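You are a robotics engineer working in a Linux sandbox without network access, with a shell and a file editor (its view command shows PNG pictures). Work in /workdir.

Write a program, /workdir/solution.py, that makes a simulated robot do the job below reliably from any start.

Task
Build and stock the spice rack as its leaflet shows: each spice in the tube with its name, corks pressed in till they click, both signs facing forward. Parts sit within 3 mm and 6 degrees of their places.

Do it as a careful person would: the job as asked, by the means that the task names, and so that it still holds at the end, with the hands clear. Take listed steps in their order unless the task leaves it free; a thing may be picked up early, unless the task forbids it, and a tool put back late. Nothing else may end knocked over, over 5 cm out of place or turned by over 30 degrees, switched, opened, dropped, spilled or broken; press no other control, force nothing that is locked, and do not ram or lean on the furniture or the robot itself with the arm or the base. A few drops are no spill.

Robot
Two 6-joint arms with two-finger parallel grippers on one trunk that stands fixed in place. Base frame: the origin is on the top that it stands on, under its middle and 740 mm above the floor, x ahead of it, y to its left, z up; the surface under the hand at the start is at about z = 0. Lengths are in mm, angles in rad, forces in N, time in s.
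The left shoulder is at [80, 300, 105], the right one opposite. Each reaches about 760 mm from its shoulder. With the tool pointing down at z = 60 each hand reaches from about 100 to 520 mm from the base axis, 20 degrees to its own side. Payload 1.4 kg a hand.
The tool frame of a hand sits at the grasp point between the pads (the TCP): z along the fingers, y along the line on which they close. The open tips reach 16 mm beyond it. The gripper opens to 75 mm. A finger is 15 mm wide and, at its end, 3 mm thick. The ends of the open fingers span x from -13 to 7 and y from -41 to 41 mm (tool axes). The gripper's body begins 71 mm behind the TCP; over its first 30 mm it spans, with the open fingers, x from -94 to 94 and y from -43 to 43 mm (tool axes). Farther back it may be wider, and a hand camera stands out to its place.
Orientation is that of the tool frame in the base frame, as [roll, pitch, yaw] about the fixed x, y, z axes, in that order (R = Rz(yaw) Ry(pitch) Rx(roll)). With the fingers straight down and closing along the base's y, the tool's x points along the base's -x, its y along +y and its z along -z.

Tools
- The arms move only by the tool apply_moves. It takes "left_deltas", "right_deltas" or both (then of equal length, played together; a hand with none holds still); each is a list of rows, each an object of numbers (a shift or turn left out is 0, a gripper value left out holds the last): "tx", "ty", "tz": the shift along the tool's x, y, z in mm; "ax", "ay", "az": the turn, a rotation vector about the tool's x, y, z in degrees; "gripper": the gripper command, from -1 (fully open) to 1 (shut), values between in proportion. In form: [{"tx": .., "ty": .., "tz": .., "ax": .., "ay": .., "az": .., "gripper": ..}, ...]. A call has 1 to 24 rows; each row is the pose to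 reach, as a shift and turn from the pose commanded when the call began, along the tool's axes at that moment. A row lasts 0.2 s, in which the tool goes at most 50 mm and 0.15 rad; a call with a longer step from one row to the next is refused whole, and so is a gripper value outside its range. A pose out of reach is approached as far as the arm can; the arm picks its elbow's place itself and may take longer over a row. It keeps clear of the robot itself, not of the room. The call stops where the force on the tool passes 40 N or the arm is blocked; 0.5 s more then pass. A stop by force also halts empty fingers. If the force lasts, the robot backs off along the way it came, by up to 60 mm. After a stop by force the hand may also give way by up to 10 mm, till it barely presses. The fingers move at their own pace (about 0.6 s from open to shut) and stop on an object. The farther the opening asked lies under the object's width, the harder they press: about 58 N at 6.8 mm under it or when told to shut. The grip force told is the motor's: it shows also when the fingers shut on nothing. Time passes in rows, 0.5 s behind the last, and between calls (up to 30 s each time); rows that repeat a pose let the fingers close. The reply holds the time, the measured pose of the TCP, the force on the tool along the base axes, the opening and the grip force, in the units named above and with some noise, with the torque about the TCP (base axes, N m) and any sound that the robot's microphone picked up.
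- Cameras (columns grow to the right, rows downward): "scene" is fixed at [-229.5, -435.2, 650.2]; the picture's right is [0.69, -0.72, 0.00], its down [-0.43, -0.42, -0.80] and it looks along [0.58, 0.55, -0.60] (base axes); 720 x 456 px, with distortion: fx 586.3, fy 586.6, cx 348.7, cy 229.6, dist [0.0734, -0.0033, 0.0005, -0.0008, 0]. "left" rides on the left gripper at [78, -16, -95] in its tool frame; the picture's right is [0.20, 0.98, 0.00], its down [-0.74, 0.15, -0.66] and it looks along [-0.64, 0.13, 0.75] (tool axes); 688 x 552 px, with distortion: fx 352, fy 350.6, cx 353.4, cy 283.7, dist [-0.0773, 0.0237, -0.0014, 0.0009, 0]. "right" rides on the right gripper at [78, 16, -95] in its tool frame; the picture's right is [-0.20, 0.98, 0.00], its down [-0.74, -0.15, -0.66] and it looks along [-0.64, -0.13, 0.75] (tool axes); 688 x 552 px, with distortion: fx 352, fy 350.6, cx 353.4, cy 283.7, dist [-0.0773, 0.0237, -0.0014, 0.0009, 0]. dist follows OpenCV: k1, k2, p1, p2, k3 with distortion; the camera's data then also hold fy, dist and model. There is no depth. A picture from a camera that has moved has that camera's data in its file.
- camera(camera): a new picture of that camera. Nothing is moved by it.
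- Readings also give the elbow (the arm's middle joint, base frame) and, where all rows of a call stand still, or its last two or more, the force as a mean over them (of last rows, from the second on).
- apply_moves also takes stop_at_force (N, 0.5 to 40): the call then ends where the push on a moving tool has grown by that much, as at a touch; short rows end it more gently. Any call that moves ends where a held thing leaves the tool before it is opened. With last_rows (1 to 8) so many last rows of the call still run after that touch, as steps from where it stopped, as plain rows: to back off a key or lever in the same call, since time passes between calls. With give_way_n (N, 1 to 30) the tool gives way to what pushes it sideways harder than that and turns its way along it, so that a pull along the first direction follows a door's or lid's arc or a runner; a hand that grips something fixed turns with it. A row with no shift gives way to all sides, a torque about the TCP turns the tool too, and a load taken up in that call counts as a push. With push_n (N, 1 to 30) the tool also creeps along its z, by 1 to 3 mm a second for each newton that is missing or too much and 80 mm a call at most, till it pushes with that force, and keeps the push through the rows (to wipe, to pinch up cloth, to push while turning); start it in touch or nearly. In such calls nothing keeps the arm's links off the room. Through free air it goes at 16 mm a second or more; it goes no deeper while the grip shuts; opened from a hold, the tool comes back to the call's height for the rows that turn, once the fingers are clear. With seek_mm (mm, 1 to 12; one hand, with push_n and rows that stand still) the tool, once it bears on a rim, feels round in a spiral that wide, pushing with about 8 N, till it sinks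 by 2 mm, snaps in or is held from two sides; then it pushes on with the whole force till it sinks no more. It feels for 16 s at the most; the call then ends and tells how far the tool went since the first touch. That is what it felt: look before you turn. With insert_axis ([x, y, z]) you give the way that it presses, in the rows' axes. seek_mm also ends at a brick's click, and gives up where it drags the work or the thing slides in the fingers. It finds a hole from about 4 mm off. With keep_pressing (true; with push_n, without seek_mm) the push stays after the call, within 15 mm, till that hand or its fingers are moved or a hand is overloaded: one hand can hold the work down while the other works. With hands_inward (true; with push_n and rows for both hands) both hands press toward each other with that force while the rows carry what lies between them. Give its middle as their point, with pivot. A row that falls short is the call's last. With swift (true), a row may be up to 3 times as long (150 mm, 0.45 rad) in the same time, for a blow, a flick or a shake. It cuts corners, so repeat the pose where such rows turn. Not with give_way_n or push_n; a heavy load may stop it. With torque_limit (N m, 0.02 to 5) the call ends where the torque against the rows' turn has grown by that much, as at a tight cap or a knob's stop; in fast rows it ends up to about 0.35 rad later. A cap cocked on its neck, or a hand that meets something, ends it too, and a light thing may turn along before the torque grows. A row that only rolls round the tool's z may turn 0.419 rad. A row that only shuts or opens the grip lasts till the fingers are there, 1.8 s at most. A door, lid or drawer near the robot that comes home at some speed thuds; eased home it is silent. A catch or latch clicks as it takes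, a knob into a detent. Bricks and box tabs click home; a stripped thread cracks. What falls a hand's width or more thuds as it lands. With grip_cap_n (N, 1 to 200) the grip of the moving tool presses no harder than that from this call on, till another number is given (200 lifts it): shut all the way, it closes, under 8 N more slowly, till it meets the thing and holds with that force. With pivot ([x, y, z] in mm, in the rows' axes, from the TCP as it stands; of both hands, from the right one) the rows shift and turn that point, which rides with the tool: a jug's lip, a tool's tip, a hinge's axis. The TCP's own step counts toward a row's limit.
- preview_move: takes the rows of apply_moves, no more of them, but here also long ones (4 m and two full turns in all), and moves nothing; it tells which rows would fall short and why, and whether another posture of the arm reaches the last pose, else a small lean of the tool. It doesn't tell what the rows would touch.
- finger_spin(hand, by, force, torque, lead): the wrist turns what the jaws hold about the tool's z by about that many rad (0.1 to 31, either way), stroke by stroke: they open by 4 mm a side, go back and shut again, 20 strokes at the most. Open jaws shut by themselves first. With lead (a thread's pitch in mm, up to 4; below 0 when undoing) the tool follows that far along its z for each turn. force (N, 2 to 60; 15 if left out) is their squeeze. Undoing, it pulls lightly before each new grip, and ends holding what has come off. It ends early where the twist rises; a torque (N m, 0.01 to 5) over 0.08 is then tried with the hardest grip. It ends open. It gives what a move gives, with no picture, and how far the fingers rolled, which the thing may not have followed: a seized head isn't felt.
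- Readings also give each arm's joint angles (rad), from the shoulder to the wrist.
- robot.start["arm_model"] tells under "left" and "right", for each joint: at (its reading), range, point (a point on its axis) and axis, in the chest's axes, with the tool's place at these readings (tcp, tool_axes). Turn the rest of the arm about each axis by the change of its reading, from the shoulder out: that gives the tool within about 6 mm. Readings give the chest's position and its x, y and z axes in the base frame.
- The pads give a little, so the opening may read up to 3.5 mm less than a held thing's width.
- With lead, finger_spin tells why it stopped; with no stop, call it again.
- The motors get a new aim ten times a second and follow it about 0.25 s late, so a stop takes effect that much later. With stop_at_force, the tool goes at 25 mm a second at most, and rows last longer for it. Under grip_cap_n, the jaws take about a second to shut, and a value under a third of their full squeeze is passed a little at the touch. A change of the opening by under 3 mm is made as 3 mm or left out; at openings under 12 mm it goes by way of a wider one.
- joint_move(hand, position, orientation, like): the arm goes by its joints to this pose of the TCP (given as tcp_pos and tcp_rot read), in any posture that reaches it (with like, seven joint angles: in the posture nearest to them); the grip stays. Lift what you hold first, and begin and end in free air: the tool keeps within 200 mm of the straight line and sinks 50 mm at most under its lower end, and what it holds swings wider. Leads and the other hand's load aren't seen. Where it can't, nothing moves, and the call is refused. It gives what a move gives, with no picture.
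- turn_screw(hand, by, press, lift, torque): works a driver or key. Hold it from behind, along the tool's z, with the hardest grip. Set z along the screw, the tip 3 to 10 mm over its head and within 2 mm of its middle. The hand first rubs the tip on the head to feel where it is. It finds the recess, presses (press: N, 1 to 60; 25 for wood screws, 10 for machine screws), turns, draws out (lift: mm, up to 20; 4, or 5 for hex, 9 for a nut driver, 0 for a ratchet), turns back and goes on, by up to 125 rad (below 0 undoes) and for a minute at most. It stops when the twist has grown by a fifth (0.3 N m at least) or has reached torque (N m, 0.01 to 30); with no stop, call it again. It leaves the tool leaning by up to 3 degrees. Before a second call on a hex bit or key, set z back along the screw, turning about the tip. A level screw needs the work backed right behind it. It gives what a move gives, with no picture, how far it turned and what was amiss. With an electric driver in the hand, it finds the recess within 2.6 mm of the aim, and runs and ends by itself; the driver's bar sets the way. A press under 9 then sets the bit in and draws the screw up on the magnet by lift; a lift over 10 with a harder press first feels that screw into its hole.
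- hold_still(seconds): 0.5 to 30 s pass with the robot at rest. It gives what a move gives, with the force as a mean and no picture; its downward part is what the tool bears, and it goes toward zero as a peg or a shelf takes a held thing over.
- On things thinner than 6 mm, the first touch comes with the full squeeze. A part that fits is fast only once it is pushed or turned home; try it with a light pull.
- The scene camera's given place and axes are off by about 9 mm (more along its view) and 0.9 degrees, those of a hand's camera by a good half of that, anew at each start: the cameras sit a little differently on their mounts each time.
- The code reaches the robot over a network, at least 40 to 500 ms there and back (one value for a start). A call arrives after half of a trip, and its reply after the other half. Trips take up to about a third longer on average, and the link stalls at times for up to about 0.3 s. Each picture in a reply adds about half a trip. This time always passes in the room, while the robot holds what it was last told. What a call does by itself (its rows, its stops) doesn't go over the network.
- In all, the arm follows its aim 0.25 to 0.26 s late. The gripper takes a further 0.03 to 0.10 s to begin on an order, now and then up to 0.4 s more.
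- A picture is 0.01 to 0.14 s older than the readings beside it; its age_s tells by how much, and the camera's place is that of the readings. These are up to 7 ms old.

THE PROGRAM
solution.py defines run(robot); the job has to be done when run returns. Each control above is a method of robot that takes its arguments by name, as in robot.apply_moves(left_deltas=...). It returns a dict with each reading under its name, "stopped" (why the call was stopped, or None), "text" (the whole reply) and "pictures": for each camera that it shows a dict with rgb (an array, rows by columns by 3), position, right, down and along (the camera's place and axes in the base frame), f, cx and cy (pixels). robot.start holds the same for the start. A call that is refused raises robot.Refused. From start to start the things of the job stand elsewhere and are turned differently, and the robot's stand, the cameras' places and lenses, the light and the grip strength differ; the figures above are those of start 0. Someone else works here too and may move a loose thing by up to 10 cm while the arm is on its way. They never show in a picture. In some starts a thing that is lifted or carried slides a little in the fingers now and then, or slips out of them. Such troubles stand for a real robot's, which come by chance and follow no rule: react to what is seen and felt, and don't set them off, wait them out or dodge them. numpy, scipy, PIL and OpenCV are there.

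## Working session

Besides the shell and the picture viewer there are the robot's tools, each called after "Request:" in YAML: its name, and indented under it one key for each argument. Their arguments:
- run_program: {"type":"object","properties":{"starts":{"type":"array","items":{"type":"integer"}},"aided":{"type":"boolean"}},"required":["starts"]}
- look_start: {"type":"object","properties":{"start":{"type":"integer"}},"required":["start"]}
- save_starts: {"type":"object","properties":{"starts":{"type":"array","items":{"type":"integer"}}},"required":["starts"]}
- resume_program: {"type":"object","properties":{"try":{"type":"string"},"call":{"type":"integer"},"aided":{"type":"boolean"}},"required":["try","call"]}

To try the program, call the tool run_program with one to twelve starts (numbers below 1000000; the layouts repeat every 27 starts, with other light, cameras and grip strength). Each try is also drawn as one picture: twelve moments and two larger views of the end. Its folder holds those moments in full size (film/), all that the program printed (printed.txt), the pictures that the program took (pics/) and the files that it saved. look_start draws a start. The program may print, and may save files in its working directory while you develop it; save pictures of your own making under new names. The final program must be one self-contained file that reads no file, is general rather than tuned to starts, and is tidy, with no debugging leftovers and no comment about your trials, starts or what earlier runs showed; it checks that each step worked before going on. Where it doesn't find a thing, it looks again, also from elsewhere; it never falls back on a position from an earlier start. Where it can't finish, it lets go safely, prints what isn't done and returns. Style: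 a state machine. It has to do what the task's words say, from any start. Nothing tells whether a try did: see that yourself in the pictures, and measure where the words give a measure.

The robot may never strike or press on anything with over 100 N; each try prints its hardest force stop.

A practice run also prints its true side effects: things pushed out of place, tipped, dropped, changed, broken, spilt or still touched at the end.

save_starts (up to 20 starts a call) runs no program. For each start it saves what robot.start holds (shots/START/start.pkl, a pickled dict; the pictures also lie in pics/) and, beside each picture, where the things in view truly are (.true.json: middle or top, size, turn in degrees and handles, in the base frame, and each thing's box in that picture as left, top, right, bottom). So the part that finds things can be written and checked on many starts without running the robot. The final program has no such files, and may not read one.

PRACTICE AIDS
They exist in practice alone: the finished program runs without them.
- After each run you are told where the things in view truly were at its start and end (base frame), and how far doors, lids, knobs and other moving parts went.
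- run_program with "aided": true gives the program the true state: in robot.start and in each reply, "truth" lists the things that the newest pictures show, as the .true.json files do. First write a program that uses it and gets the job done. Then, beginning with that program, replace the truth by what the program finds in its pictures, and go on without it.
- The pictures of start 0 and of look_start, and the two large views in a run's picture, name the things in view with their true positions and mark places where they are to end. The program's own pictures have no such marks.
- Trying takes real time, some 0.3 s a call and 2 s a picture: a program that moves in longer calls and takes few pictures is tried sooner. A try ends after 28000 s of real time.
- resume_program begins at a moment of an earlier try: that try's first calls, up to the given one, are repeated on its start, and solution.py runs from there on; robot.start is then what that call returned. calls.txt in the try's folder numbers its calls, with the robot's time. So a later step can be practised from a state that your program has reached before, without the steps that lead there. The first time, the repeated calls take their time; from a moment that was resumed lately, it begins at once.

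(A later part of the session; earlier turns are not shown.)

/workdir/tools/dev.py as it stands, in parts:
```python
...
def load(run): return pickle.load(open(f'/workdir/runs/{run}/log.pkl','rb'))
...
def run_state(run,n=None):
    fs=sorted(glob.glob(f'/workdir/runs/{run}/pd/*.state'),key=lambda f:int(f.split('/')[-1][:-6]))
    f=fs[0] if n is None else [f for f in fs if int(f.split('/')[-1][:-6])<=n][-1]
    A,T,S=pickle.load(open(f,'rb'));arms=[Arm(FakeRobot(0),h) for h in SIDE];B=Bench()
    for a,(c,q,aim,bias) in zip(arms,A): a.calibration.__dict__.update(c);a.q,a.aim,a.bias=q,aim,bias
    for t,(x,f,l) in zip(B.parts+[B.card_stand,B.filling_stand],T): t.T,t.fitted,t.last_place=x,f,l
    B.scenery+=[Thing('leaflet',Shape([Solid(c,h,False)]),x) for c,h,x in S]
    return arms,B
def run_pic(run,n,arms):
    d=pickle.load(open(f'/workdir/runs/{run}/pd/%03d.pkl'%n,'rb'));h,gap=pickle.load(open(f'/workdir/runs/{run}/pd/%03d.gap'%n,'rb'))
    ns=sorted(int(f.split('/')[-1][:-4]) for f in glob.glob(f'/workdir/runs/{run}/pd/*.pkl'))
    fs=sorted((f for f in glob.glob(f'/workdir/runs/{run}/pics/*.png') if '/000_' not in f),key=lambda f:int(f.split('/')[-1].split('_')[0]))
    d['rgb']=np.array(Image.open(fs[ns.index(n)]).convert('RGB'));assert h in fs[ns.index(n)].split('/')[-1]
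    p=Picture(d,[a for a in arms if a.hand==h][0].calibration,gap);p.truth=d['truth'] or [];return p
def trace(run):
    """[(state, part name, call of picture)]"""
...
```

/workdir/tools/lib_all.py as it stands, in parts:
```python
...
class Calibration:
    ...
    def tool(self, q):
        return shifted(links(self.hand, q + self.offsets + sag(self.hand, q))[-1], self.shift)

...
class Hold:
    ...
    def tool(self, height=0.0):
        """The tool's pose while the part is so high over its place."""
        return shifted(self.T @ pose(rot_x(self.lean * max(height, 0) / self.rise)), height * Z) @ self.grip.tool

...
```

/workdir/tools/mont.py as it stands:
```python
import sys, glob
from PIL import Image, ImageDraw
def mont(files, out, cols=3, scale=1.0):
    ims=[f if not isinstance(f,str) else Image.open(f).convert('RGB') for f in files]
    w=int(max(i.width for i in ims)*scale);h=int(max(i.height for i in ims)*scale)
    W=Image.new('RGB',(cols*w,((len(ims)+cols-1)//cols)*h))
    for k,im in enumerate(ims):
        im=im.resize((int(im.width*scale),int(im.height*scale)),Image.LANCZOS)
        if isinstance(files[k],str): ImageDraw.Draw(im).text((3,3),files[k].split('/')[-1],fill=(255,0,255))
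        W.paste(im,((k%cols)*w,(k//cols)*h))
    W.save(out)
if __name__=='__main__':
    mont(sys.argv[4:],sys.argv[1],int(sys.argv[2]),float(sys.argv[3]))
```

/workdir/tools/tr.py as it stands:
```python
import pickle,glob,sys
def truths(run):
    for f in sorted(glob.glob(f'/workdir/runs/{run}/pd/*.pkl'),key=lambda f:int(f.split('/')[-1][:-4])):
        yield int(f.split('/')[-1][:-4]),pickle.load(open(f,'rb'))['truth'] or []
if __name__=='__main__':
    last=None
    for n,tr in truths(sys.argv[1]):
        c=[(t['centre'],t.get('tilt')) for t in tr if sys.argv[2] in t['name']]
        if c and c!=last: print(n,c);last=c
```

```bash
cd /workdir; cat runs/014_start46/trace.txt | head -60
```

```text
WAKE #0 t0 r0 
SURVEY #20 t29 r13 
   sightings 68@352,353,0(-87,-125) 65@179,66,1(1,-54) 60@117,129,1(-11,-20) 38@108,707,0(-66,-93) 37@107,525,0(-43,-89) 36@38,664,0(-8,-20)
   sightings 63@152,-68,1(-32,-75) 51@16,-94,0(-33,-77) 46@117,54,0(-32,-78) 37@167,592,0(-58,-127) 36@85,775,0(-15,-35) 36@141,599,0(-41,-80)
REACH #72 t147 r161 rack base l0(0.3,0.5)|l0(0.6,0.3) [387.3  82.1  -0.3]
   pic 75
    spot         sup 0.81 n 289 [-1.6  0.   0.3 -0.2  0.7 -0.3]
    spot         sup 0.80 n 289 [-1.6  0.   0.3 -0.2  0.7 -0.3]
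GRASP #75 t183 r169 rack base
   gap 29.9
  TROUBLE the rack base has left the fingers
RECOVER #81 t197 r174 rack base
SEARCH #81 t197 r174 rack base
   follow lag [-0.4  1.1  1.1  0.6 -1.8  0.5]
   follow lag [-0.3  1.1  1.5  2.1 -0.4 -0.5]
   follow lag [-0.2  1.1  0.9  2.7 -3.4  0.9]
   follow lag [-0.3  0.9  1.6  2.  -0.9  0.2]
   sightings 35@427,359,0(-11,-25) 31@487,-167,0(-53,-98) 30@523,302,0(-24,-67) 30@463,-155,0(-53,-98) 29@476,303,0(-30,-74) 25@455,349,0(-25,-66)
SEARCH #94 t233 r200 rack base
   follow lag [-0.1  0.8  1.5  2.3 -3.7  0.7]
   sightings 37@141,506,0(-47,-93) 36@142,485,0(-41,-81) 35@137,454,0(-35,-71) 30@413,354,0(-10,-25) 28@476,304,0(-30,-72) 27@367,-251,0(-28,-71)
SEARCH #107 t272 r229 rack base
   follow lag [ 0.1  1.   0.7 -1.3  2.2 -1. ]
   follow lag [-0.1  1.4  1.   0.9 -4.6  0.1]
   follow lag [-0.   1.   1.2  2.4 -0.7  0.5]
   sightings 34@98,466,0(-41,-80) 33@136,453,0(-35,-73) 31@110,419,0(-30,-65) 29@140,419,0(-22,-57) 26@530,291,0(-22,-56) 25@214,349,0(-18,-47)
SEARCH #121 t317 r260 rack base
   follow lag [ 0.2  0.8  1.   0.9 -4.9 -0. ]
   follow lag [-0.   0.7  0.7 -0.  -3.2  0.5]
   follow lag [-0.1  0.5  1.7  0.2 -2.2  0.5]
   follow lag [-0.2  1.5  1.2  1.6 -4.7  0.2]
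   sightings 43@592,-345,0(-27,-67) 26@558,-380,0(-27,-69) 26@334,-51,0(-56,-98) 25@157,577,0(-48,-83) 25@298,415,0(-19,-49) 25@573,292,0(-24,-66)
SEARCH #135 t353 r286 rack base
   follow lag [ 2.2  0.9  0.8  2.2 -5.2 -2.9]
   follow lag [ 0.2  1.3  1.8  2.4 -4.5  0.4]
   follow lag [-0.2  1.6  1.1  3.8 -4.1  0.9]
   follow lag [ 0.   0.7  1.5  2.1 -0.8  0.2]
   follow lag [-0.8 -1.1 -1.5 -0.7  0.4  0.2]
   sightings 30@224,-163,0(-37,-89) 29@302,-247,0(-28,-68) 29@268,-203,0(-38,-89) 27@329,-327,0(-21,-46) 27@209,-140,0(-36,-85) 25@239,-205,0(-40,-94)
SEARCH #148 t388 r315 rack base
   follow lag [ 0.5  0.3  1.7  1.8 -4.   0.9]
   sightings 36@137,453,0(-34,-69) 35@142,518,0(-49,-96) 29@216,-145,0(-36,-85) 28@225,-163,0(-37,-88) 28@310,-281,0(-29,-66) 26@145,132,0(-22,-53)
SEARCH #161 t425 r343 rack base
   follow lag [ 0.2  1.2  0.5 -1.3  2.3 -0.8]
   follow lag [-0.2  1.6  0.9  1.5 -6.2 -0.5]
  TROUBLE the left arm fell short
RECOVER #165 t442 r356 rack base
SEARCH #165 t442 r356 rack base
   follow lag [-0.2  1.5  1.3  1.2 -5.8 -0.7]
   follow lag [ 0.1  0.7  0.7  0.1 -3.1  0.5]
   STOPPED 170 stopped in row 8 (left hand): the held thing left the tool; the commanded pose is now the measured one
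  TROUBLE the left arm was stopped: stopped in row 8 (left hand): the held thing left the tool; the commanded pose is now the measured one
RECOVER #170 t453 r367 rack base
GIVE_UP #171 t454 r367 rack base
END t454 r367 cpu87 mem485 calls171
```

Request:
look_start:
  start: 19

```text
t: 0.0
left_tcp_pos: [397.4, 296.4, 111.5]
left_tcp_rot: [-3.138, -0.023, 3.141]
left_force: [0.1, -0.2, -0.6]
left_wrist_torque: [0.0, -0.01, 0.0]
left_finger_gap: 74.9
left_gripper_force: 0.1
left_joint angles: [0.007, 0.45, 0.0, 1.33, 1.384, 1.567, 0.007]
left_elbow: [195.0, 299.0, 343.2]
right_tcp_pos: [394.9, -296.6, 120.3]
right_tcp_rot: [3.137, -0.045, -3.14]
right_force: [0.0, 0.5, 0.1]
right_wrist_torque: [0.02, 0.02, 0.04]
right_finger_gap: 74.9
right_gripper_force: 0.2
right_joint angles: [0.007, 0.464, 0.0, 1.279, 1.445, 1.564, 0.005]
right_elbow: [198.2, -298.7, 340.9]
chest position: [0.0, -0.0, 105.0]
chest axes: [[1.0, 0.0, 0.0], [0.0, 1.0, 0.0], [0.0, 0.0, 1.0]]
pictures: runs/015_start19/pics/000_scene.png, runs/015_start19/pics/000_right.png, runs/015_start19/pics/000_left.png
```

```bash
cd /workdir; ls; ls runs/014_start46; ls view | head -80; cat runs/014_start46/calls.txt | sed -n 70,86p | cut -c1-250
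```

```text
lib
lib_old_e3
pics
runs
shots
solution.py
src
start0
tools
trace.txt
view
calls.txt
film
film.png
mk
pd
pics
printed.txt
solution.py
trace.txt
a.png
cl0.pkl
cl1.pkl
cl10.pkl
cl11.pkl
cl12.pkl
cl13.pkl
cl14.pkl
cl15.pkl
cl16.pkl
cl19.pkl
cl2.pkl
cl21.pkl
cl23.pkl
cl3.pkl
cl4.pkl
cl5.pkl
cl6.pkl
cl7.pkl
cl8.pkl
cl9.pkl
fing.pkl
g0.png
g1.png
g2.png
layouts.pkl
sv0.pkl
sv1.pkl
sv10.pkl
sv11.pkl
sv12.pkl
sv13.pkl
sv14.pkl
sv15.pkl
sv16.pkl
sv19.pkl
sv2.pkl
sv21.pkl
sv23.pkl
sv3.pkl
sv4.pkl
sv5.pkl
sv6.pkl
sv7.pkl
sv8.pkl
sv9.pkl
70 138.3 s camera
71 144.2 s apply_moves
72 147.6 s apply_moves
73 179.1 s apply_moves
74 183.4 s apply_moves
75 183.7 s camera
76 185.5 s apply_moves
77 187.8 s apply_moves
78 193.4 s apply_moves
79 194.7 s apply_moves
80 195.9 s apply_moves
81 197.7 s apply_moves
82 203.1 s apply_moves
83 203.4 s camera
84 207.9 s apply_moves
85 208.2 s camera
86 213.7 s apply_moves
```

View /workdir/runs/015_start19/pics/000_scene.png

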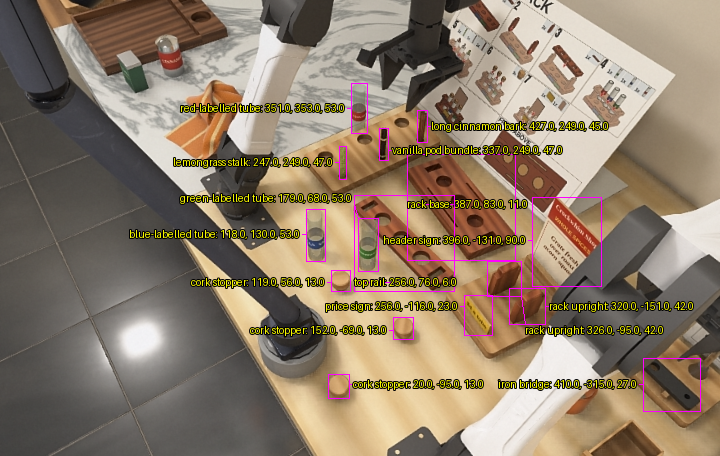

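View /workdir/runs/014_start46/film.png

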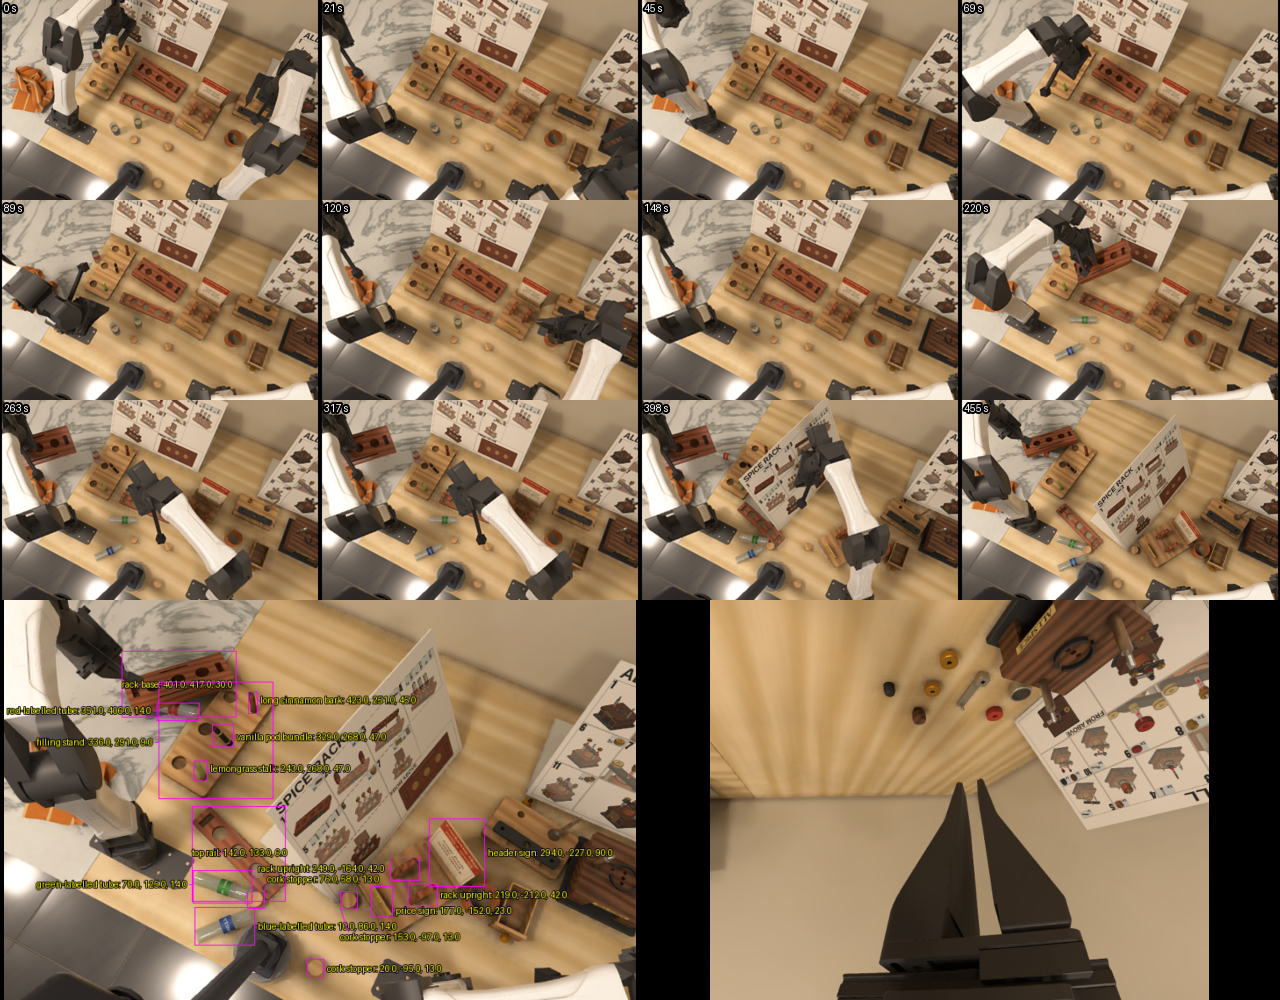

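View /workdir/start0/pics/000_scene.png

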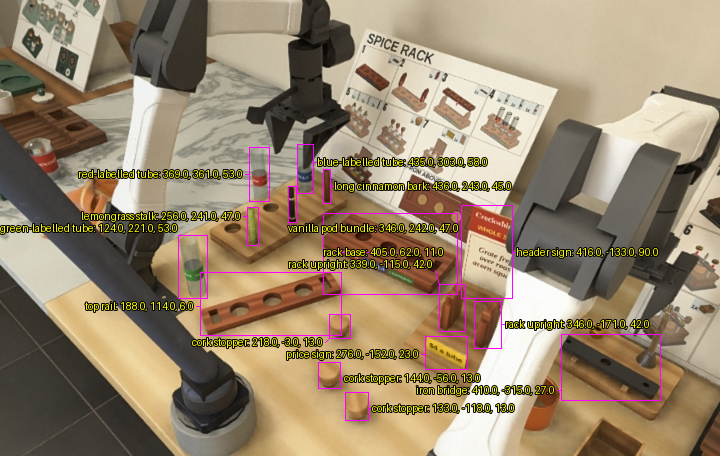

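```bash
cd /workdir; grep -n "price sign" runs/014_start27/trace.txt | head; awk '/^REACH.*price sign/{p=1} p' runs/014_start27/trace.txt | cut -c1-150 | head -70
```

```text
361:REACH #410 t1341 r797 price sign r50(3.1,3.3) [ 276.6 -152.6    5. ]
365:GRASP #414 t1352 r801 price sign
370:CARRY #422 t1374 r809 price sign
371:FIT #423 t1378 r812 price sign
447:  TROUBLE the price sign doesn't go in
448:RECOVER #505 t1711 r1029 price sign
449:CARRY #506 t1713 r1030 price sign
450:FIT #507 t1715 r1031 price sign
526:  TROUBLE the price sign doesn't go in
527:RECOVER #599 t2105 r1311 price sign
REACH #410 t1341 r797 price sign r50(3.1,3.3) [ 276.6 -152.6    5. ]
   pic 414
    spot         sup 0.77 n  72 [0.4 1.8 1.8 0.2 0.1 0.1]
    spot         sup 0.79 n  62 [ 1.6  2.1  1.6  0.   0.  -4.3]
GRASP #414 t1352 r801 price sign
   gap 59.6
   pic 422
    look_at_grip sup 0.94 n  70 [-0.2  0.5 -0.3 -0.1  0.  -0.1]
    look_at_grip sup 0.94 n  70 [-0.3  0.5 -0.2 -0.1  0.3 -0.1]
CARRY #422 t1374 r809 price sign
FIT #423 t1378 r812 price sign
   pic 424
    look_at_grip sup 0.74 n  70 [ 0.3  0.  -0.7 -0.1  0.1  0.1]
    look_at_grip sup 0.75 n  69 [ 1.3 -0.1 -2.7  0.   0.2  0.1]
    locate_rack  sup 0.66 n 363 [ 1.6  0.   1.5  0.5  0.1 -0.9]
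   sink 6.0 False [ 2.6  0.7 12.1  0.4 -0.8 -0.3] [0. 0.]
   pic 430
    look_at_grip sup 0.81 n  70 [-0.1  0.1  0.1 -0.   0.  -0. ]
    look_at_grip sup 0.81 n  70 [-0.2  0.   0.1 -0.   0.2 -0. ]
    locate_rack  sup 0.68 n 361 [ 0.2  0.4  0.3  0.   0.1 -0.3]
   sink 6.0 True [-1.5  0.5 10.6  0.  -0.4  0.1] [-1.3 -0.1]
   pic 436
    look_at_grip sup 0.78 n  70 [ 0.4 -0.  -0.6  0.1  0.1 -0.1]
    look_at_grip sup 0.78 n  70 [ 0.6 -0.1 -1.   0.1  0.1 -0.1]
    locate_rack  sup 0.66 n 354 [ 0.4  0.   0.2 -0.   0.  -0.4]
   sink 6.0 False [ 2.7  2.9 11.5  0.5 -0.8 -0. ] [1.3 0. ]
   pic 442
    look_at_grip sup 0.83 n  70 [-0.2  0.1  0.2 -0.  -0.  -0. ]
    look_at_grip sup 0.83 n  70 [-0.2  0.1  0.2 -0.  -0.2 -0. ]
    locate_rack  sup 0.66 n 358 [-0.7  0.8 -0.4  0.1 -0.   0. ]
   sink 6.0 True [-1.1 -0.4 10.8  0.1 -0.3  0.1] [-2.6 -0.1]
   pic 449
    look_at_grip sup 0.82 n  70 [ 0.1 -0.  -0.1  0.   0.  -0. ]
    look_at_grip sup 0.83 n  70 [ 0.  -0.  -0.   0.   0.2 -0. ]
    locate_rack  sup 0.64 n 352 [ 1.4 -1.4  0.1  0.   0.  -0. ]
   sink 6.0 False [ 4.7  0.6 11.9  0.5 -0.8 -0.3] [2.6 0.1]
   pic 455
    look_at_grip sup 0.83 n  70 [-0.1 -0.1  0.   0.  -0.  -0. ]
    look_at_grip sup 0.83 n  70 [-0.  -0.1  0.   0.  -0.1 -0. ]
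    locate_rack  sup 0.63 n 352 [-1.4  1.9  0.2 -0.  -0.   0.1]
   sink 6.0 False [ 3.2  4.  11.7  0.5 -1.1 -0.2] [-0.1  1.3]
   pic 462
    look_at_grip sup 0.82 n  70 [ 0.1 -0.  -0.2  0.   0.  -0. ]
    look_at_grip sup 0.82 n  70 [ 0.3 -0.  -0.3  0.  -0.3 -0. ]
    locate_rack  sup 0.66 n 357 [ 1.1 -0.8 -0.   0.   0.  -0.2]
   sink 6.0 False [ 2.4  0.6 12.   0.5 -0.8 -0.2] [ 0.  -1.3]
   pic 466
    look_at_grip sup 0.84 n  70 [-0.  0.  0. -0.  0. -0.]
    look_at_grip sup 0.85 n  70 [-0.1  0.   0.1 -0.   0.1 -0. ]
    locate_rack  sup 0.66 n 355 [-1.1  0.6 -0.1 -0.  -0.   0.2]
   sink 6.0 False [ 0.1  3.8 12.1  0.5 -0.8  0. ] [-1.3  1.3]
   pic 470
    look_at_grip sup 0.79 n  70 [ 0.3 -0.  -0.2  0.   0.  -0. ]
    look_at_grip sup 0.79 n  69 [ 0.5 -0.1 -0.5  0.  -0.3 -0. ]
    locate_rack  sup 0.64 n 346 [ 1.1 -1.3  0.1 -0.  -0.  -0.1]
   sink 6.0 False [ 2.9 -0.2 11.9  0.5 -0.8  0.1] [ 1.3 -1.3]
   pic 474
    look_at_grip sup 0.83 n  69 [-0.2 -0.   0.1 -0.  -0.  -0. ]
    look_at_grip sup 0.85 n  69 [ 0.3 -0.3 -0.9 -0.  -0.1  0.1]
    locate_rack  sup 0.65 n 351 [-1.8  2.  -0.1  0.  -0.   0.1]
   sink 6.0 False [-1.1 -1.3 11.1  0.  -0.6  0.1] [-1.2 -1.4]
   pic 481
    look_at_grip sup 0.82 n  70 [-0.   0.   0.1 -0.  -0.   0. ]
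    look_at_grip sup 0.81 n  70 [-0.   0.   0.1 -0.  -0.   0. ]
    locate_rack  sup 0.67 n 357 [ 1.2 -1.2 -0.   0.   0.  -0.2]
   sink 6.0 False [ 3.   2.9 12.   0.6 -0.8 -0.1] [1.3 1.3]
   pic 486
    look_at_grip sup 0.84 n  70 [-0.1 -0.   0.1 -0.  -0.   0. ]
    look_at_grip sup 0.84 n  70 [-0.1 -0.   0.1 -0.  -0.   0. ]
    locate_rack  sup 0.63 n 354 [-0.6  0.4  0.1 -0.  -0.   0.2]
```

```bash
cd /workdir; cat runs/014_start43/trace.txt | cut -c1-200; grep -n "TROUBLE\|STOPPED\|^REACH\|^SEARCH\|sightings" runs/014_start48/trace.txt | cut -c1-170
```

```text
WAKE #0 t0 r0 
SURVEY #20 t27 r14 
Traceback (most recent call last):
  File "solution.py", line 2292, in run
    try: job.run()
         ~~~~~~~^^
  File "solution.py", line 1875, in run
    state = getattr(self, state.name.lower())()
  File "solution.py", line 2265, in g
    try: return f(self)
                ~^^^^^^
  File "solution.py", line 1938, in survey
    self.bench.learn(pictures)
    ~~~~~~~~~~~~~~~~^^^^^^^^^^
  File "solution.py", line 1350, in learn
    self.find_stocked_parts(pictures)
    ~~~~~~~~~~~~~~~~~~~~~~~^^^^^^^^^^
  File "solution.py", line 1441, in find_stocked_parts
    self.part(name).T = self.card_stand.T @ pose(None, at)
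                        ~~~~~~~~~~~~~~~~~~^~~~~~~~~~~~~~~~
ValueError: matmul: Input operand 0 does not have enough dimensions (has 0, gufunc core with signature (n?,k),(k,m?)->(n?,m?) requires 1)

END t136 r110 cpu21 mem485 calls72
3:   sightings 74@60,126,0(-89,-132) 71@370,360,0(6,32) 69@118,154,1(0,-62) 40@489,-436,0(-7,-24) 38@509,-452,0(-25,-53) 35@6,690,0(-10,-24)
4:   sightings 74@115,0,1(-27,-74) 66@124,-153,1(-25,-70) 40@529,-457,0(-9,-30) 40@462,-281,0(-29,-81) 39@166,593,0(-64,-141) 39@159,484,0(-63,-139)
5:SEARCH #72 t139 r163 cork of the green tube
6:   sightings 52@620,-123,0(-28,-79) 45@466,-441,0(-18,-54) 42@450,-462,0(-39,-87) 41@433,516,0(-12,-28) 40@136,475,0(-57,-114) 35@410,-369,0(-5,-20)
7:REACH #86 t199 r187 left upright l27(0.7,0.2) [ 372.9 -113.4    5.5]
34:REACH #113 t291 r233 right upright r27(0.3,0.6) [ 370.9 -169.4    5.5]
61:REACH #138 t367 r273 top rail l7(1.2,0.5) [223.   21.    0.3]
88:REACH #168 t460 r323 red tube l21(0.5,3.0) [ 60.1 126.2   0.9]
115:REACH #199 t570 r385 blue tube l21(0.1,3.0) [370.4 360.8  -0.3]
142:REACH #231 t677 r444 green tube l21(0.6,3.0) [118.5 154.4   1.2]
169:REACH #261 t785 r504 cinnamon l21(0.1,0.1) [435.1 229.9   4.2]
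200:REACH #288 t873 r547 vanilla l21(0.1,0.1) [344.6 235.2   3.8]
231:REACH #317 t955 r592 lemongrass l21(0.3,0.1) [255.3 238.7   3.8]
262:REACH #343 t1039 r641 cork of the red tube l14(0.7,0.4) [115.4   0.4   1.1]
268:  TROUBLE the fingers missed the cork of the red tube
270:SEARCH #355 t1073 r651 cork of the red tube
271:   sightings 60@121,-57,2(-26,-72) 50@102,-413,0(-23,-54) 49@416,-377,0(-18,-40) 45@388,-247,0(-38,-93) 45@163,441,0(-52,-121) 44@459,-344,0(-37,-87)
272:REACH #372 t1109 r671 cork of the blue tube r21(0.7,0.4) [ 125.  -153.1    1.2]
304:REACH #400 t1208 r731 cork of the green tube r42(0.5,0.1) [ 620.3 -123.1   -0.4]
323:   STOPPED 423 stopped in row 24 (right hand): the arm was blocked; the commanded pose is now the measured one
325:  TROUBLE the right arm was stopped: stopped in row 24 (right hand): the arm was blocked; the commanded pose is now the measured one
337:   STOPPED 436 stopped in row 24 (right hand): the arm was blocked; the commanded pose is now the measured one
338:  TROUBLE the right arm was stopped: stopped in row 24 (right hand): the arm was blocked; the commanded pose is now the measured one
350:   STOPPED 448 stopped in row 24 (right hand): the arm was blocked; the commanded pose is now the measured one
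351:  TROUBLE the right arm was stopped: stopped in row 24 (right hand): the arm was blocked; the commanded pose is now the measured one
363:   STOPPED 459 stopped in row 24 (right hand): the arm was blocked; the commanded pose is now the measured one
364:  TROUBLE the right arm was stopped: stopped in row 24 (right hand): the arm was blocked; the commanded pose is now the measured one
376:   STOPPED 471 stopped in row 24 (right hand): the arm was blocked; the commanded pose is now the measured one
377:  TROUBLE the right arm was stopped: stopped in row 24 (right hand): the arm was blocked; the commanded pose is now the measured one
389:   STOPPED 483 stopped in row 24 (right hand): the arm was blocked; the commanded pose is now the measured one
390:  TROUBLE the right arm was stopped: stopped in row 24 (right hand): the arm was blocked; the commanded pose is now the measured one
```

```bash
cd /workdir; sed -n 262,271p runs/014_start48/trace.txt | cut -c1-150;  sed -n 304,340p runs/014_start48/trace.txt | cut -c1-150; python tools/tr.py 014_start48 cork | cut -c1-200 | head -30; python tools/tr.py 014_start48 green | cut -c1-200 | tail
```

```text
REACH #343 t1039 r641 cork of the red tube l14(0.7,0.4) [115.4   0.4   1.1]
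   pic 346
    spot         sup 0.76 n 153 [-1.1 -2.9  3.3 -0.2  0.2  0. ]
    spot         sup 0.76 n 153 [-1.2 -3.1  3.1 -0.2  0.2  0. ]
GRASP #346 t1046 r643 cork of the red tube
   gap 0.0
  TROUBLE the fingers missed the cork of the red tube
RECOVER #353 t1069 r650 cork of the red tube
SEARCH #355 t1073 r651 cork of the red tube
   sightings 60@121,-57,2(-26,-72) 50@102,-413,0(-23,-54) 49@416,-377,0(-18,-40) 45@388,-247,0(-38,-93) 45@163,441,0(-52,-121) 44@459,-344,0(-37,-87)
REACH #400 t1208 r731 cork of the green tube r42(0.5,0.1) [ 620.3 -123.1   -0.4]
   pic 403
    spot         sup 0.87 n 143 [ 4.   1.5 -2.5  0.   0.3  0. ]
    spot         sup 0.87 n 143 [ 4.5  1.9 -2.8  0.1  0.2  0. ]
GRASP #403 t1214 r733 cork of the green tube
   gap 28.1
   pic 412
    look_at_grip sup 0.83 n  79 [-0.9  0.1 -0.1 -0.   0.5  0. ]
    look_at_grip sup 0.84 n  79 [-0.9  0.1 -0.2 -0.   0.8  0. ]
CARRY #412 t1239 r742 cork of the green tube
FIT #413 t1245 r745 cork of the green tube
   pic 414
    look_at_grip sup 0.79 n  78 [ 0.2 -0.1 -0.2  0.   0.1  0. ]
    look_at_grip sup 0.54 n  77 [ 1.6 -0.  -4.4 -0.   4.3  0. ]
    locate_rack  sup 0.78 n 328 [ 1.7  0.3  0.3  0.1  0.  -0.1]
    tube_sway    sup 0.65 n  89 [ 0.1  0.1  0.1 -0.7 -0.1  0. ]
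   sway [ 1.4 -0.2  0. ]
   sink 4.5 True [ 0.4 -0.1  5.9  0.2  0.2 -0.1] [0. 0.]
   sink -2 True [ 0.6  2.2  1.7  0.5 -0.4  0. ] [0. 0.]
   STOPPED 423 stopped in row 24 (right hand): the arm was blocked; the commanded pose is now the measured one
   heard 423 snap 26
  TROUBLE the right arm was stopped: stopped in row 24 (right hand): the arm was blocked; the commanded pose is now the measured one
RECOVER #423 t1296 r779 cork of the green tube
CARRY #425 t1298 r781 cork of the green tube
FIT #426 t1300 r782 cork of the green tube
   pic 427
    look_at_grip sup 0.81 n  79 [-0.1  0.1  0.1 -0.  -0.3  0. ]
    look_at_grip sup 0.52 n  74 [ 1.7  0.1 -4.4 -0.   3.5  0. ]
    locate_rack  sup 0.76 n 357 [-0.5  0.4  0.2  0.1 -0.1 -0. ]
    tube_sway    sup 0.56 n  79 [ 0.2  0.2 -0.   0.5  0.3  0. ]
   sway [-0.8 -0.5 -0. ]
   sink 4.5 True [ 0.1 -0.7  4.2 -0.   0.1 -0. ] [0. 0.]
   sink -2 True [ 0.7  0.6  0.4  0.1 -0.  -0.1] [0. 0.]
   STOPPED 436 stopped in row 24 (right hand): the arm was blocked; the commanded pose is now the measured one
  TROUBLE the right arm was stopped: stopped in row 24 (right hand): the arm was blocked; the commanded pose is now the measured one
RECOVER #436 t1351 r820 cork of the green tube
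CARRY #438 t1354 r822 cork of the green tube
5 [([125.0, -153.0, 13.0], 0), ([116.0, 0.0, 13.0], 0)]
34 [([125.0, -153.0, 13.0], 0), ([116.0, 0.0, 13.0], 0), ([622.0, -121.0, 13.0], 0)]
44 [([125.0, -153.0, 13.0], 0), ([116.0, 0.0, 13.0], 0)]
46 [([125.0, -153.0, 13.0], 0), ([116.0, 0.0, 13.0], 0), ([622.0, -121.0, 13.0], 0)]
48 [([125.0, -153.0, 13.0], 0), ([116.0, 0.0, 13.0], 0)]
52 [([125.0, -153.0, 13.0], 0), ([116.0, 0.0, 13.0], 0), ([622.0, -121.0, 13.0], 0)]
56 [([125.0, -153.0, 13.0], 0), ([116.0, 0.0, 13.0], 0)]
62 [([125.0, -153.0, 13.0], 0), ([116.0, 0.0, 13.0], 0), ([622.0, -121.0, 13.0], 0)]
64 [([125.0, -153.0, 13.0], 0), ([116.0, 0.0, 13.0], 0)]
79 [([125.0, -153.0, 13.0], 0), ([116.0, 0.0, 13.0], 0), ([622.0, -121.0, 13.0], 0)]
358 [([125.0, -153.0, 13.0], 0), ([122.0, -60.0, 13.0], 0), ([622.0, -121.0, 13.0], 0)]
363 [([125.0, -153.0, 13.0], 0), ([122.0, -60.0, 13.0], 0)]
383 [([125.0, -153.0, 31.0], 0), ([122.0, -60.0, 13.0], 0)]
385 [([365.0, 67.0, 137.0], 1), ([122.0, -60.0, 13.0], 0)]
397 [([367.0, 63.0, 117.0], 1), ([122.0, -60.0, 13.0], 0)]
400 [([369.0, 64.0, 117.0], 0), ([122.0, -60.0, 13.0], 0), ([622.0, -121.0, 13.0], 0)]
412 [([369.0, 64.0, 117.0], 0), ([122.0, -60.0, 13.0], 0), ([620.0, -122.0, 26.0], 1)]
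414 [([369.0, 64.0, 117.0], 0), ([122.0, -60.0, 13.0], 0), ([355.0, 13.0, 137.0], 1)]
427 [([369.0, 64.0, 117.0], 0), ([122.0, -60.0, 13.0], 0), ([357.0, 11.0, 130.0], 1)]
440 [([369.0, 64.0, 117.0], 0), ([122.0, -60.0, 13.0], 0), ([357.0, 12.0, 129.0], 1)]
452 [([369.0, 64.0, 117.0], 0), ([122.0, -60.0, 13.0], 0), ([358.0, 13.0, 132.0], 1)]
463 [([369.0, 64.0, 117.0], 0), ([122.0, -60.0, 13.0], 0), ([357.0, 13.0, 131.0], 1)]
475 [([369.0, 64.0, 117.0], 0), ([122.0, -60.0, 13.0], 0), ([357.0, 13.0, 130.0], 2)]
5 [([119.0, 154.0, 53.0], 0)]
242 [([118.0, 155.0, 71.0], 1)]
244 [([359.0, 15.0, 140.0], 1)]
258 [([360.0, 12.0, 63.0], 0)]
261 [([360.0, 13.0, 63.0], 0)]
427 [([358.0, 12.0, 76.0], 1)]
440 [([358.0, 11.0, 75.0], 1)]
452 [([358.0, 12.0, 78.0], 1)]
463 [([358.0, 13.0, 77.0], 1)]
475 [([357.0, 11.0, 76.0], 2)]
```

```bash
cd /workdir; tools/py - <<'E'
from dev import *
ims=[Image.open(f'/workdir/runs/014_start27/mk/{n}.jpg').crop((120,100,600,500)) for n in (424,430,436,449)]
W=Image.new('RGB',(960,800))
for i,im in enumerate(ims): W.paste(im,(480*(i%2),400*(i//2)))
W.save('/workdir/view/a.png')
E
python tools/tr.py 014_start27 "rack base" | cut -c1-200 | head -20;python tools/tr.py 014_start27 "price" | cut -c1-200 | head -20
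```

```text
5 [([405.0, 62.0, 11.0], 0)]
799 [([406.0, 62.0, 11.0], 0)]
5 [([276.0, -152.0, 23.0], 0)]
422 [([276.0, -151.0, 42.0], 0)]
424 [([368.0, 54.0, 47.0], 1)]
430 [([373.0, 56.0, 45.0], 1)]
436 [([370.0, 57.0, 42.0], 1)]
442 [([373.0, 56.0, 44.0], 1)]
449 [([370.0, 57.0, 43.0], 1)]
455 [([375.0, 54.0, 41.0], 1)]
462 [([371.0, 57.0, 43.0], 1)]
466 [([374.0, 56.0, 44.0], 1)]
470 [([370.0, 58.0, 42.0], 1)]
474 [([375.0, 55.0, 43.0], 1)]
481 [([370.0, 57.0, 44.0], 1)]
486 [([373.0, 57.0, 42.0], 1)]
491 [([371.0, 60.0, 46.0], 1)]
496 [([374.0, 55.0, 41.0], 2)]
500 [([372.0, 59.0, 42.0], 1)]
508 [([372.0, 57.0, 44.0], 1)]
514 [([372.0, 59.0, 42.0], 1)]
520 [([373.0, 57.0, 41.0], 1)]
```

View /workdir/view/a.png

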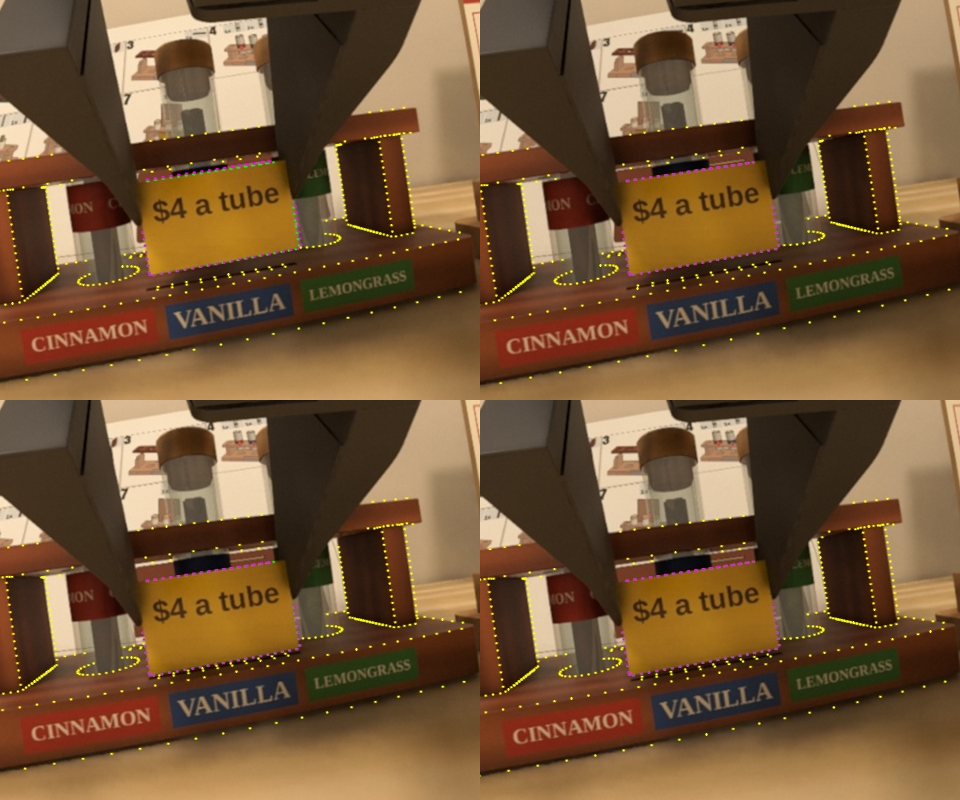

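```bash
cd /workdir; cat > tools/pecks.py <<'E'
import sys,glob,re,collections
for pat in sys.argv[1:]:
  for d in sorted(glob.glob(f'/workdir/runs/{pat}*')):
    try: L=open(d+'/trace.txt').read().split('\n')
    except: continue
    out=collections.OrderedDict();cur=None;st=None
    for l in L:
        m=re.match(r'([A-Z_]+) #\d+ t\d+ r\d+ ([a-z ]+?)( [lr]-?\d+\(.*|$)',l)
        if m: st,cur=m[1],m[2]
        if st=='FIT' and 'settle_fit' in l or st=='FIT' and l.startswith('   sink') and float(l.split()[1])>0: out[cur]=out.get(cur,0)+1
    tr=[l.strip()[8:60] for l in L if 'TROUBLE' in l]
    print(d.split('/')[-1],' '.join('%s:%d'%(''.join(w[0] for w in k.split() if w not in('of','the')) if ' ' in k else k[:3],v) for k,v in out.items()),'|',dict(collections.Counter(tr)),'|',[l for l in L if l.startswith('END')])
E
python tools/pecks.py 013 014
tools/py - <<'E'
from dev import *
run='014_start27'
for n in (414,422,424,430,436,449,474,600):
    try: d=pickle.load(open(f'/workdir/runs/{run}/pd/%03d.pkl'%n,'rb'))
    except: continue
    print(n,[{k:v for k,v in t.items() if k in('name','centre','yaw','tilt','foot_top_z')} for t in d['truth'] if t['name'] in('rack base','price sign')])
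print([t for t in d['truth'] if t['name'] in('price sign')])
E
```

```text
013_start40 lu:1 ru:1 tr:1 rt:1 bt:1 gt:1 cin:1 van:1 lem:1 crt:3 cbt:2 cgt:2 ps:1 hs:1 | {} | ['END t1369 r732 cpu68 mem650 calls441']
013_start51 lu:1 ru:1 tr:1 bt:1 gt:1 rt:1 cin:1 van:1 lem:1 crt:9 cbt:5 cgt:3 ps:4 hs:1 | {'the red tube has been moved': 1} | ['END t1778 r963 cpu74 mem630 calls542']
014_start27 lu:1 ru:1 tr:2 rt:1 bt:1 gt:1 cin:1 van:1 lem:1 crt:1 cbt:1 cgt:1 ps:90 | {"the price sign doesn't go in": 6} | ['END t3628 r2412 cpu106 mem505 calls967']
014_start30 lu:3 ru:1 tr:1 rt:1 bt:1 gt:3 cin:1 van:1 lem:1 crt:1 cbt:1 cgt:1 ps:2 hs:1 | {} | ['END t1816 r1100 cpu109 mem497 calls552']
014_start38 lu:1 ru:1 tr:1 rt:1 bt:1 gt:1 cin:1 van:1 lem:1 crt:1 cbt:1 cgt:3 ps:2 hs:10 | {} | ['END t1711 r1082 cpu83 mem485 calls539']
014_start43  | {} | ['END t136 r110 cpu21 mem485 calls72']
014_start46  | {'the rack base has left the fingers': 1, 'the left arm fell short': 1, 'the left arm was stopped: stopped in row 8 (left han': 1} | ['END t454 r367 cpu87 mem485 calls171']
014_start48 lu:1 ru:1 tr:1 rt:1 bt:1 gt:1 cin:1 van:1 lem:1 cbt:1 cgt:6 | {'the fingers missed the cork of the red tube': 1, 'the right arm was stopped: stopped in row 24 (right ': 6} | ['END t1547 r967 cpu83 mem511 calls485']
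414 [{'name': 'rack base', 'centre': [405.0, 62.0, 11.0], 'yaw': -81.0, 'tilt': 0, 'foot_top_z': [0.0, 22.0]}, {'name': 'price sign', 'centre': [276.0, -152.0, 23.0], 'yaw': -82.0, 'tilt': 0, 'foot_top_z': [5.0, 41.0]}]
422 [{'name': 'rack base', 'centre': [405.0, 62.0, 11.0], 'yaw': -81.0, 'tilt': 0, 'foot_top_z': [0.0, 22.0]}, {'name': 'price sign', 'centre': [276.0, -151.0, 42.0], 'yaw': -82.0, 'tilt': 0, 'foot_top_z': [24.0, 60.0]}]
424 [{'name': 'rack base', 'centre': [405.0, 62.0, 11.0], 'yaw': -81.0, 'tilt': 0, 'foot_top_z': [0.0, 22.0]}, {'name': 'price sign', 'centre': [368.0, 54.0, 47.0], 'yaw': -81.0, 'tilt': 1, 'foot_top_z': [29.0, 65.0]}]
430 [{'name': 'rack base', 'centre': [405.0, 62.0, 11.0], 'yaw': -81.0, 'tilt': 0, 'foot_top_z': [0.0, 22.0]}, {'name': 'price sign', 'centre': [373.0, 56.0, 45.0], 'yaw': -82.0, 'tilt': 1, 'foot_top_z': [27.0, 63.0]}]
436 [{'name': 'rack base', 'centre': [405.0, 62.0, 11.0], 'yaw': -81.0, 'tilt': 0, 'foot_top_z': [0.0, 22.0]}, {'name': 'price sign', 'centre': [370.0, 57.0, 42.0], 'yaw': -82.0, 'tilt': 1, 'foot_top_z': [24.0, 61.0]}]
449 [{'name': 'rack base', 'centre': [405.0, 62.0, 11.0], 'yaw': -81.0, 'tilt': 0, 'foot_top_z': [0.0, 22.0]}, {'name': 'price sign', 'centre': [370.0, 57.0, 43.0], 'yaw': -82.0, 'tilt': 1, 'foot_top_z': [24.0, 61.0]}]
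474 [{'name': 'rack base', 'centre': [405.0, 62.0, 11.0], 'yaw': -81.0, 'tilt': 0, 'foot_top_z': [0.0, 22.0]}, {'name': 'price sign', 'centre': [375.0, 55.0, 43.0], 'yaw': -83.0, 'tilt': 1, 'foot_top_z': [25.0, 61.0]}]
[{'name': 'price sign', 'centre': [375.0, 55.0, 43.0], 'size': [60.0, 3.0, 36.0], 'yaw': -83.0, 'tilt': 1, 'foot_top_z': [25.0, 61.0]}]
```

```bash
cd /workdir; sed -n 343,358p runs/014_start48/calls.txt; ls runs/014_start48/film; tools/py - <<'E'
from dev import *
run='014_start48'
arms,B=run_state(run,343)
p=run_pic(run,346,arms)
print([{k:v for k,v in t.items() if k in('name','centre','yaw','tilt','foot_top_z')} for t in p.truth if 'cork' in t['name']])
print(p.T, arms[0].calibration.tool(p.q))
E
grep -n -B6 -A8 "has been moved" runs/013_start51/trace.txt | cut -c1-160; python tools/tr.py 013_start51 red-lab | head
```

```text
343 1040.1 s camera
344 1042.7 s apply_moves
345 1046.6 s apply_moves
346 1046.8 s camera
347 1048.5 s apply_moves
348 1050.6 s apply_moves
349 1056.2 s apply_moves
350 1061.7 s apply_moves
351 1067.2 s apply_moves
352 1068.6 s apply_moves
353 1069.7 s apply_moves
354 1070.9 s apply_moves
355 1073.2 s apply_moves
356 1080.8 s apply_moves
357 1083.1 s apply_moves
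358 1083.4 s camera
00_0s.png
01_38s.png
02_90s.png
03_140s.png
04_235s.png
05_329s.png
06_533s.png
07_742s.png
08_918s.png
09_1081s.png
10_1340s.png
11_1548s.png
[{'name': 'cork stopper', 'centre': [125.0, -153.0, 13.0], 'yaw': -126.0, 'tilt': 0, 'foot_top_z': [0.0, 25.0]}, {'name': 'cork stopper', 'centre': [116.0, 0.0, 13.0], 'yaw': -74.0, 'tilt': 0, 'foot_top_z': [0.0, 25.0]}, {'name': 'cork stopper', 'centre': [622.0, -121.0, 13.0], 'yaw': 11.0, 'tilt': 0, 'foot_top_z': [0.0, 25.0]}]
[[  0.95  -0.15  -0.28 155.67]
 [ -0.32  -0.56  -0.77 101.07]
 [ -0.04   0.82  -0.58 140.44]
 [  0.     0.     0.     1.  ]] [[  0.48   0.87  -0.12 125.83]
 [  0.84  -0.49  -0.21   9.98]
 [ -0.24   0.    -0.97  70.31]
 [  0.     0.     0.     1.  ]]
63-RELEASE #138 t366 r204 top rail
64-CHECK #140 t369 r205 top rail
65-REACH #140 t369 r207 red tube r70(0.2,2.0) [113.3 175.5   1.2]
66-   pic 145
67-    spot         sup 0.27 n 141 [-0.4  0.6  0.4 -0.  -0.2  0. ]
68-    spot         sup 0.54 n 143 [ 1.6 19.8  1.7 -0.   0.6  0. ]
69:  TROUBLE the red tube has been moved
70-RECOVER #145 t384 r212 red tube
71-REACH #147 t384 r214 blue tube l21(0.3,3.0) [255.  356.7   0.3]
72-   pic 152
73-    spot         sup 0.76 n 176 [-0.5  0.3  0.   0.4  0.   0. ]
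74-    spot         sup 0.76 n 176 [-0.5  0.3 -0.   0.4  0.   0. ]
75-GRASP #152 t396 r218 blue tube
76-   gap 26.5
77-   pic 160
5 [([112.0, 176.0, 53.0], 0)]
215 [([113.0, 174.0, 67.0], 1)]
217 [([367.0, 131.0, 141.0], 0)]
238 [([371.0, 130.0, 63.0], 0)]
345 [([372.0, 130.0, 63.0], 0)]
351 [([371.0, 130.0, 63.0], 0)]
357 [([372.0, 130.0, 63.0], 0)]
392 [([370.0, 130.0, 63.0], 0)]
```

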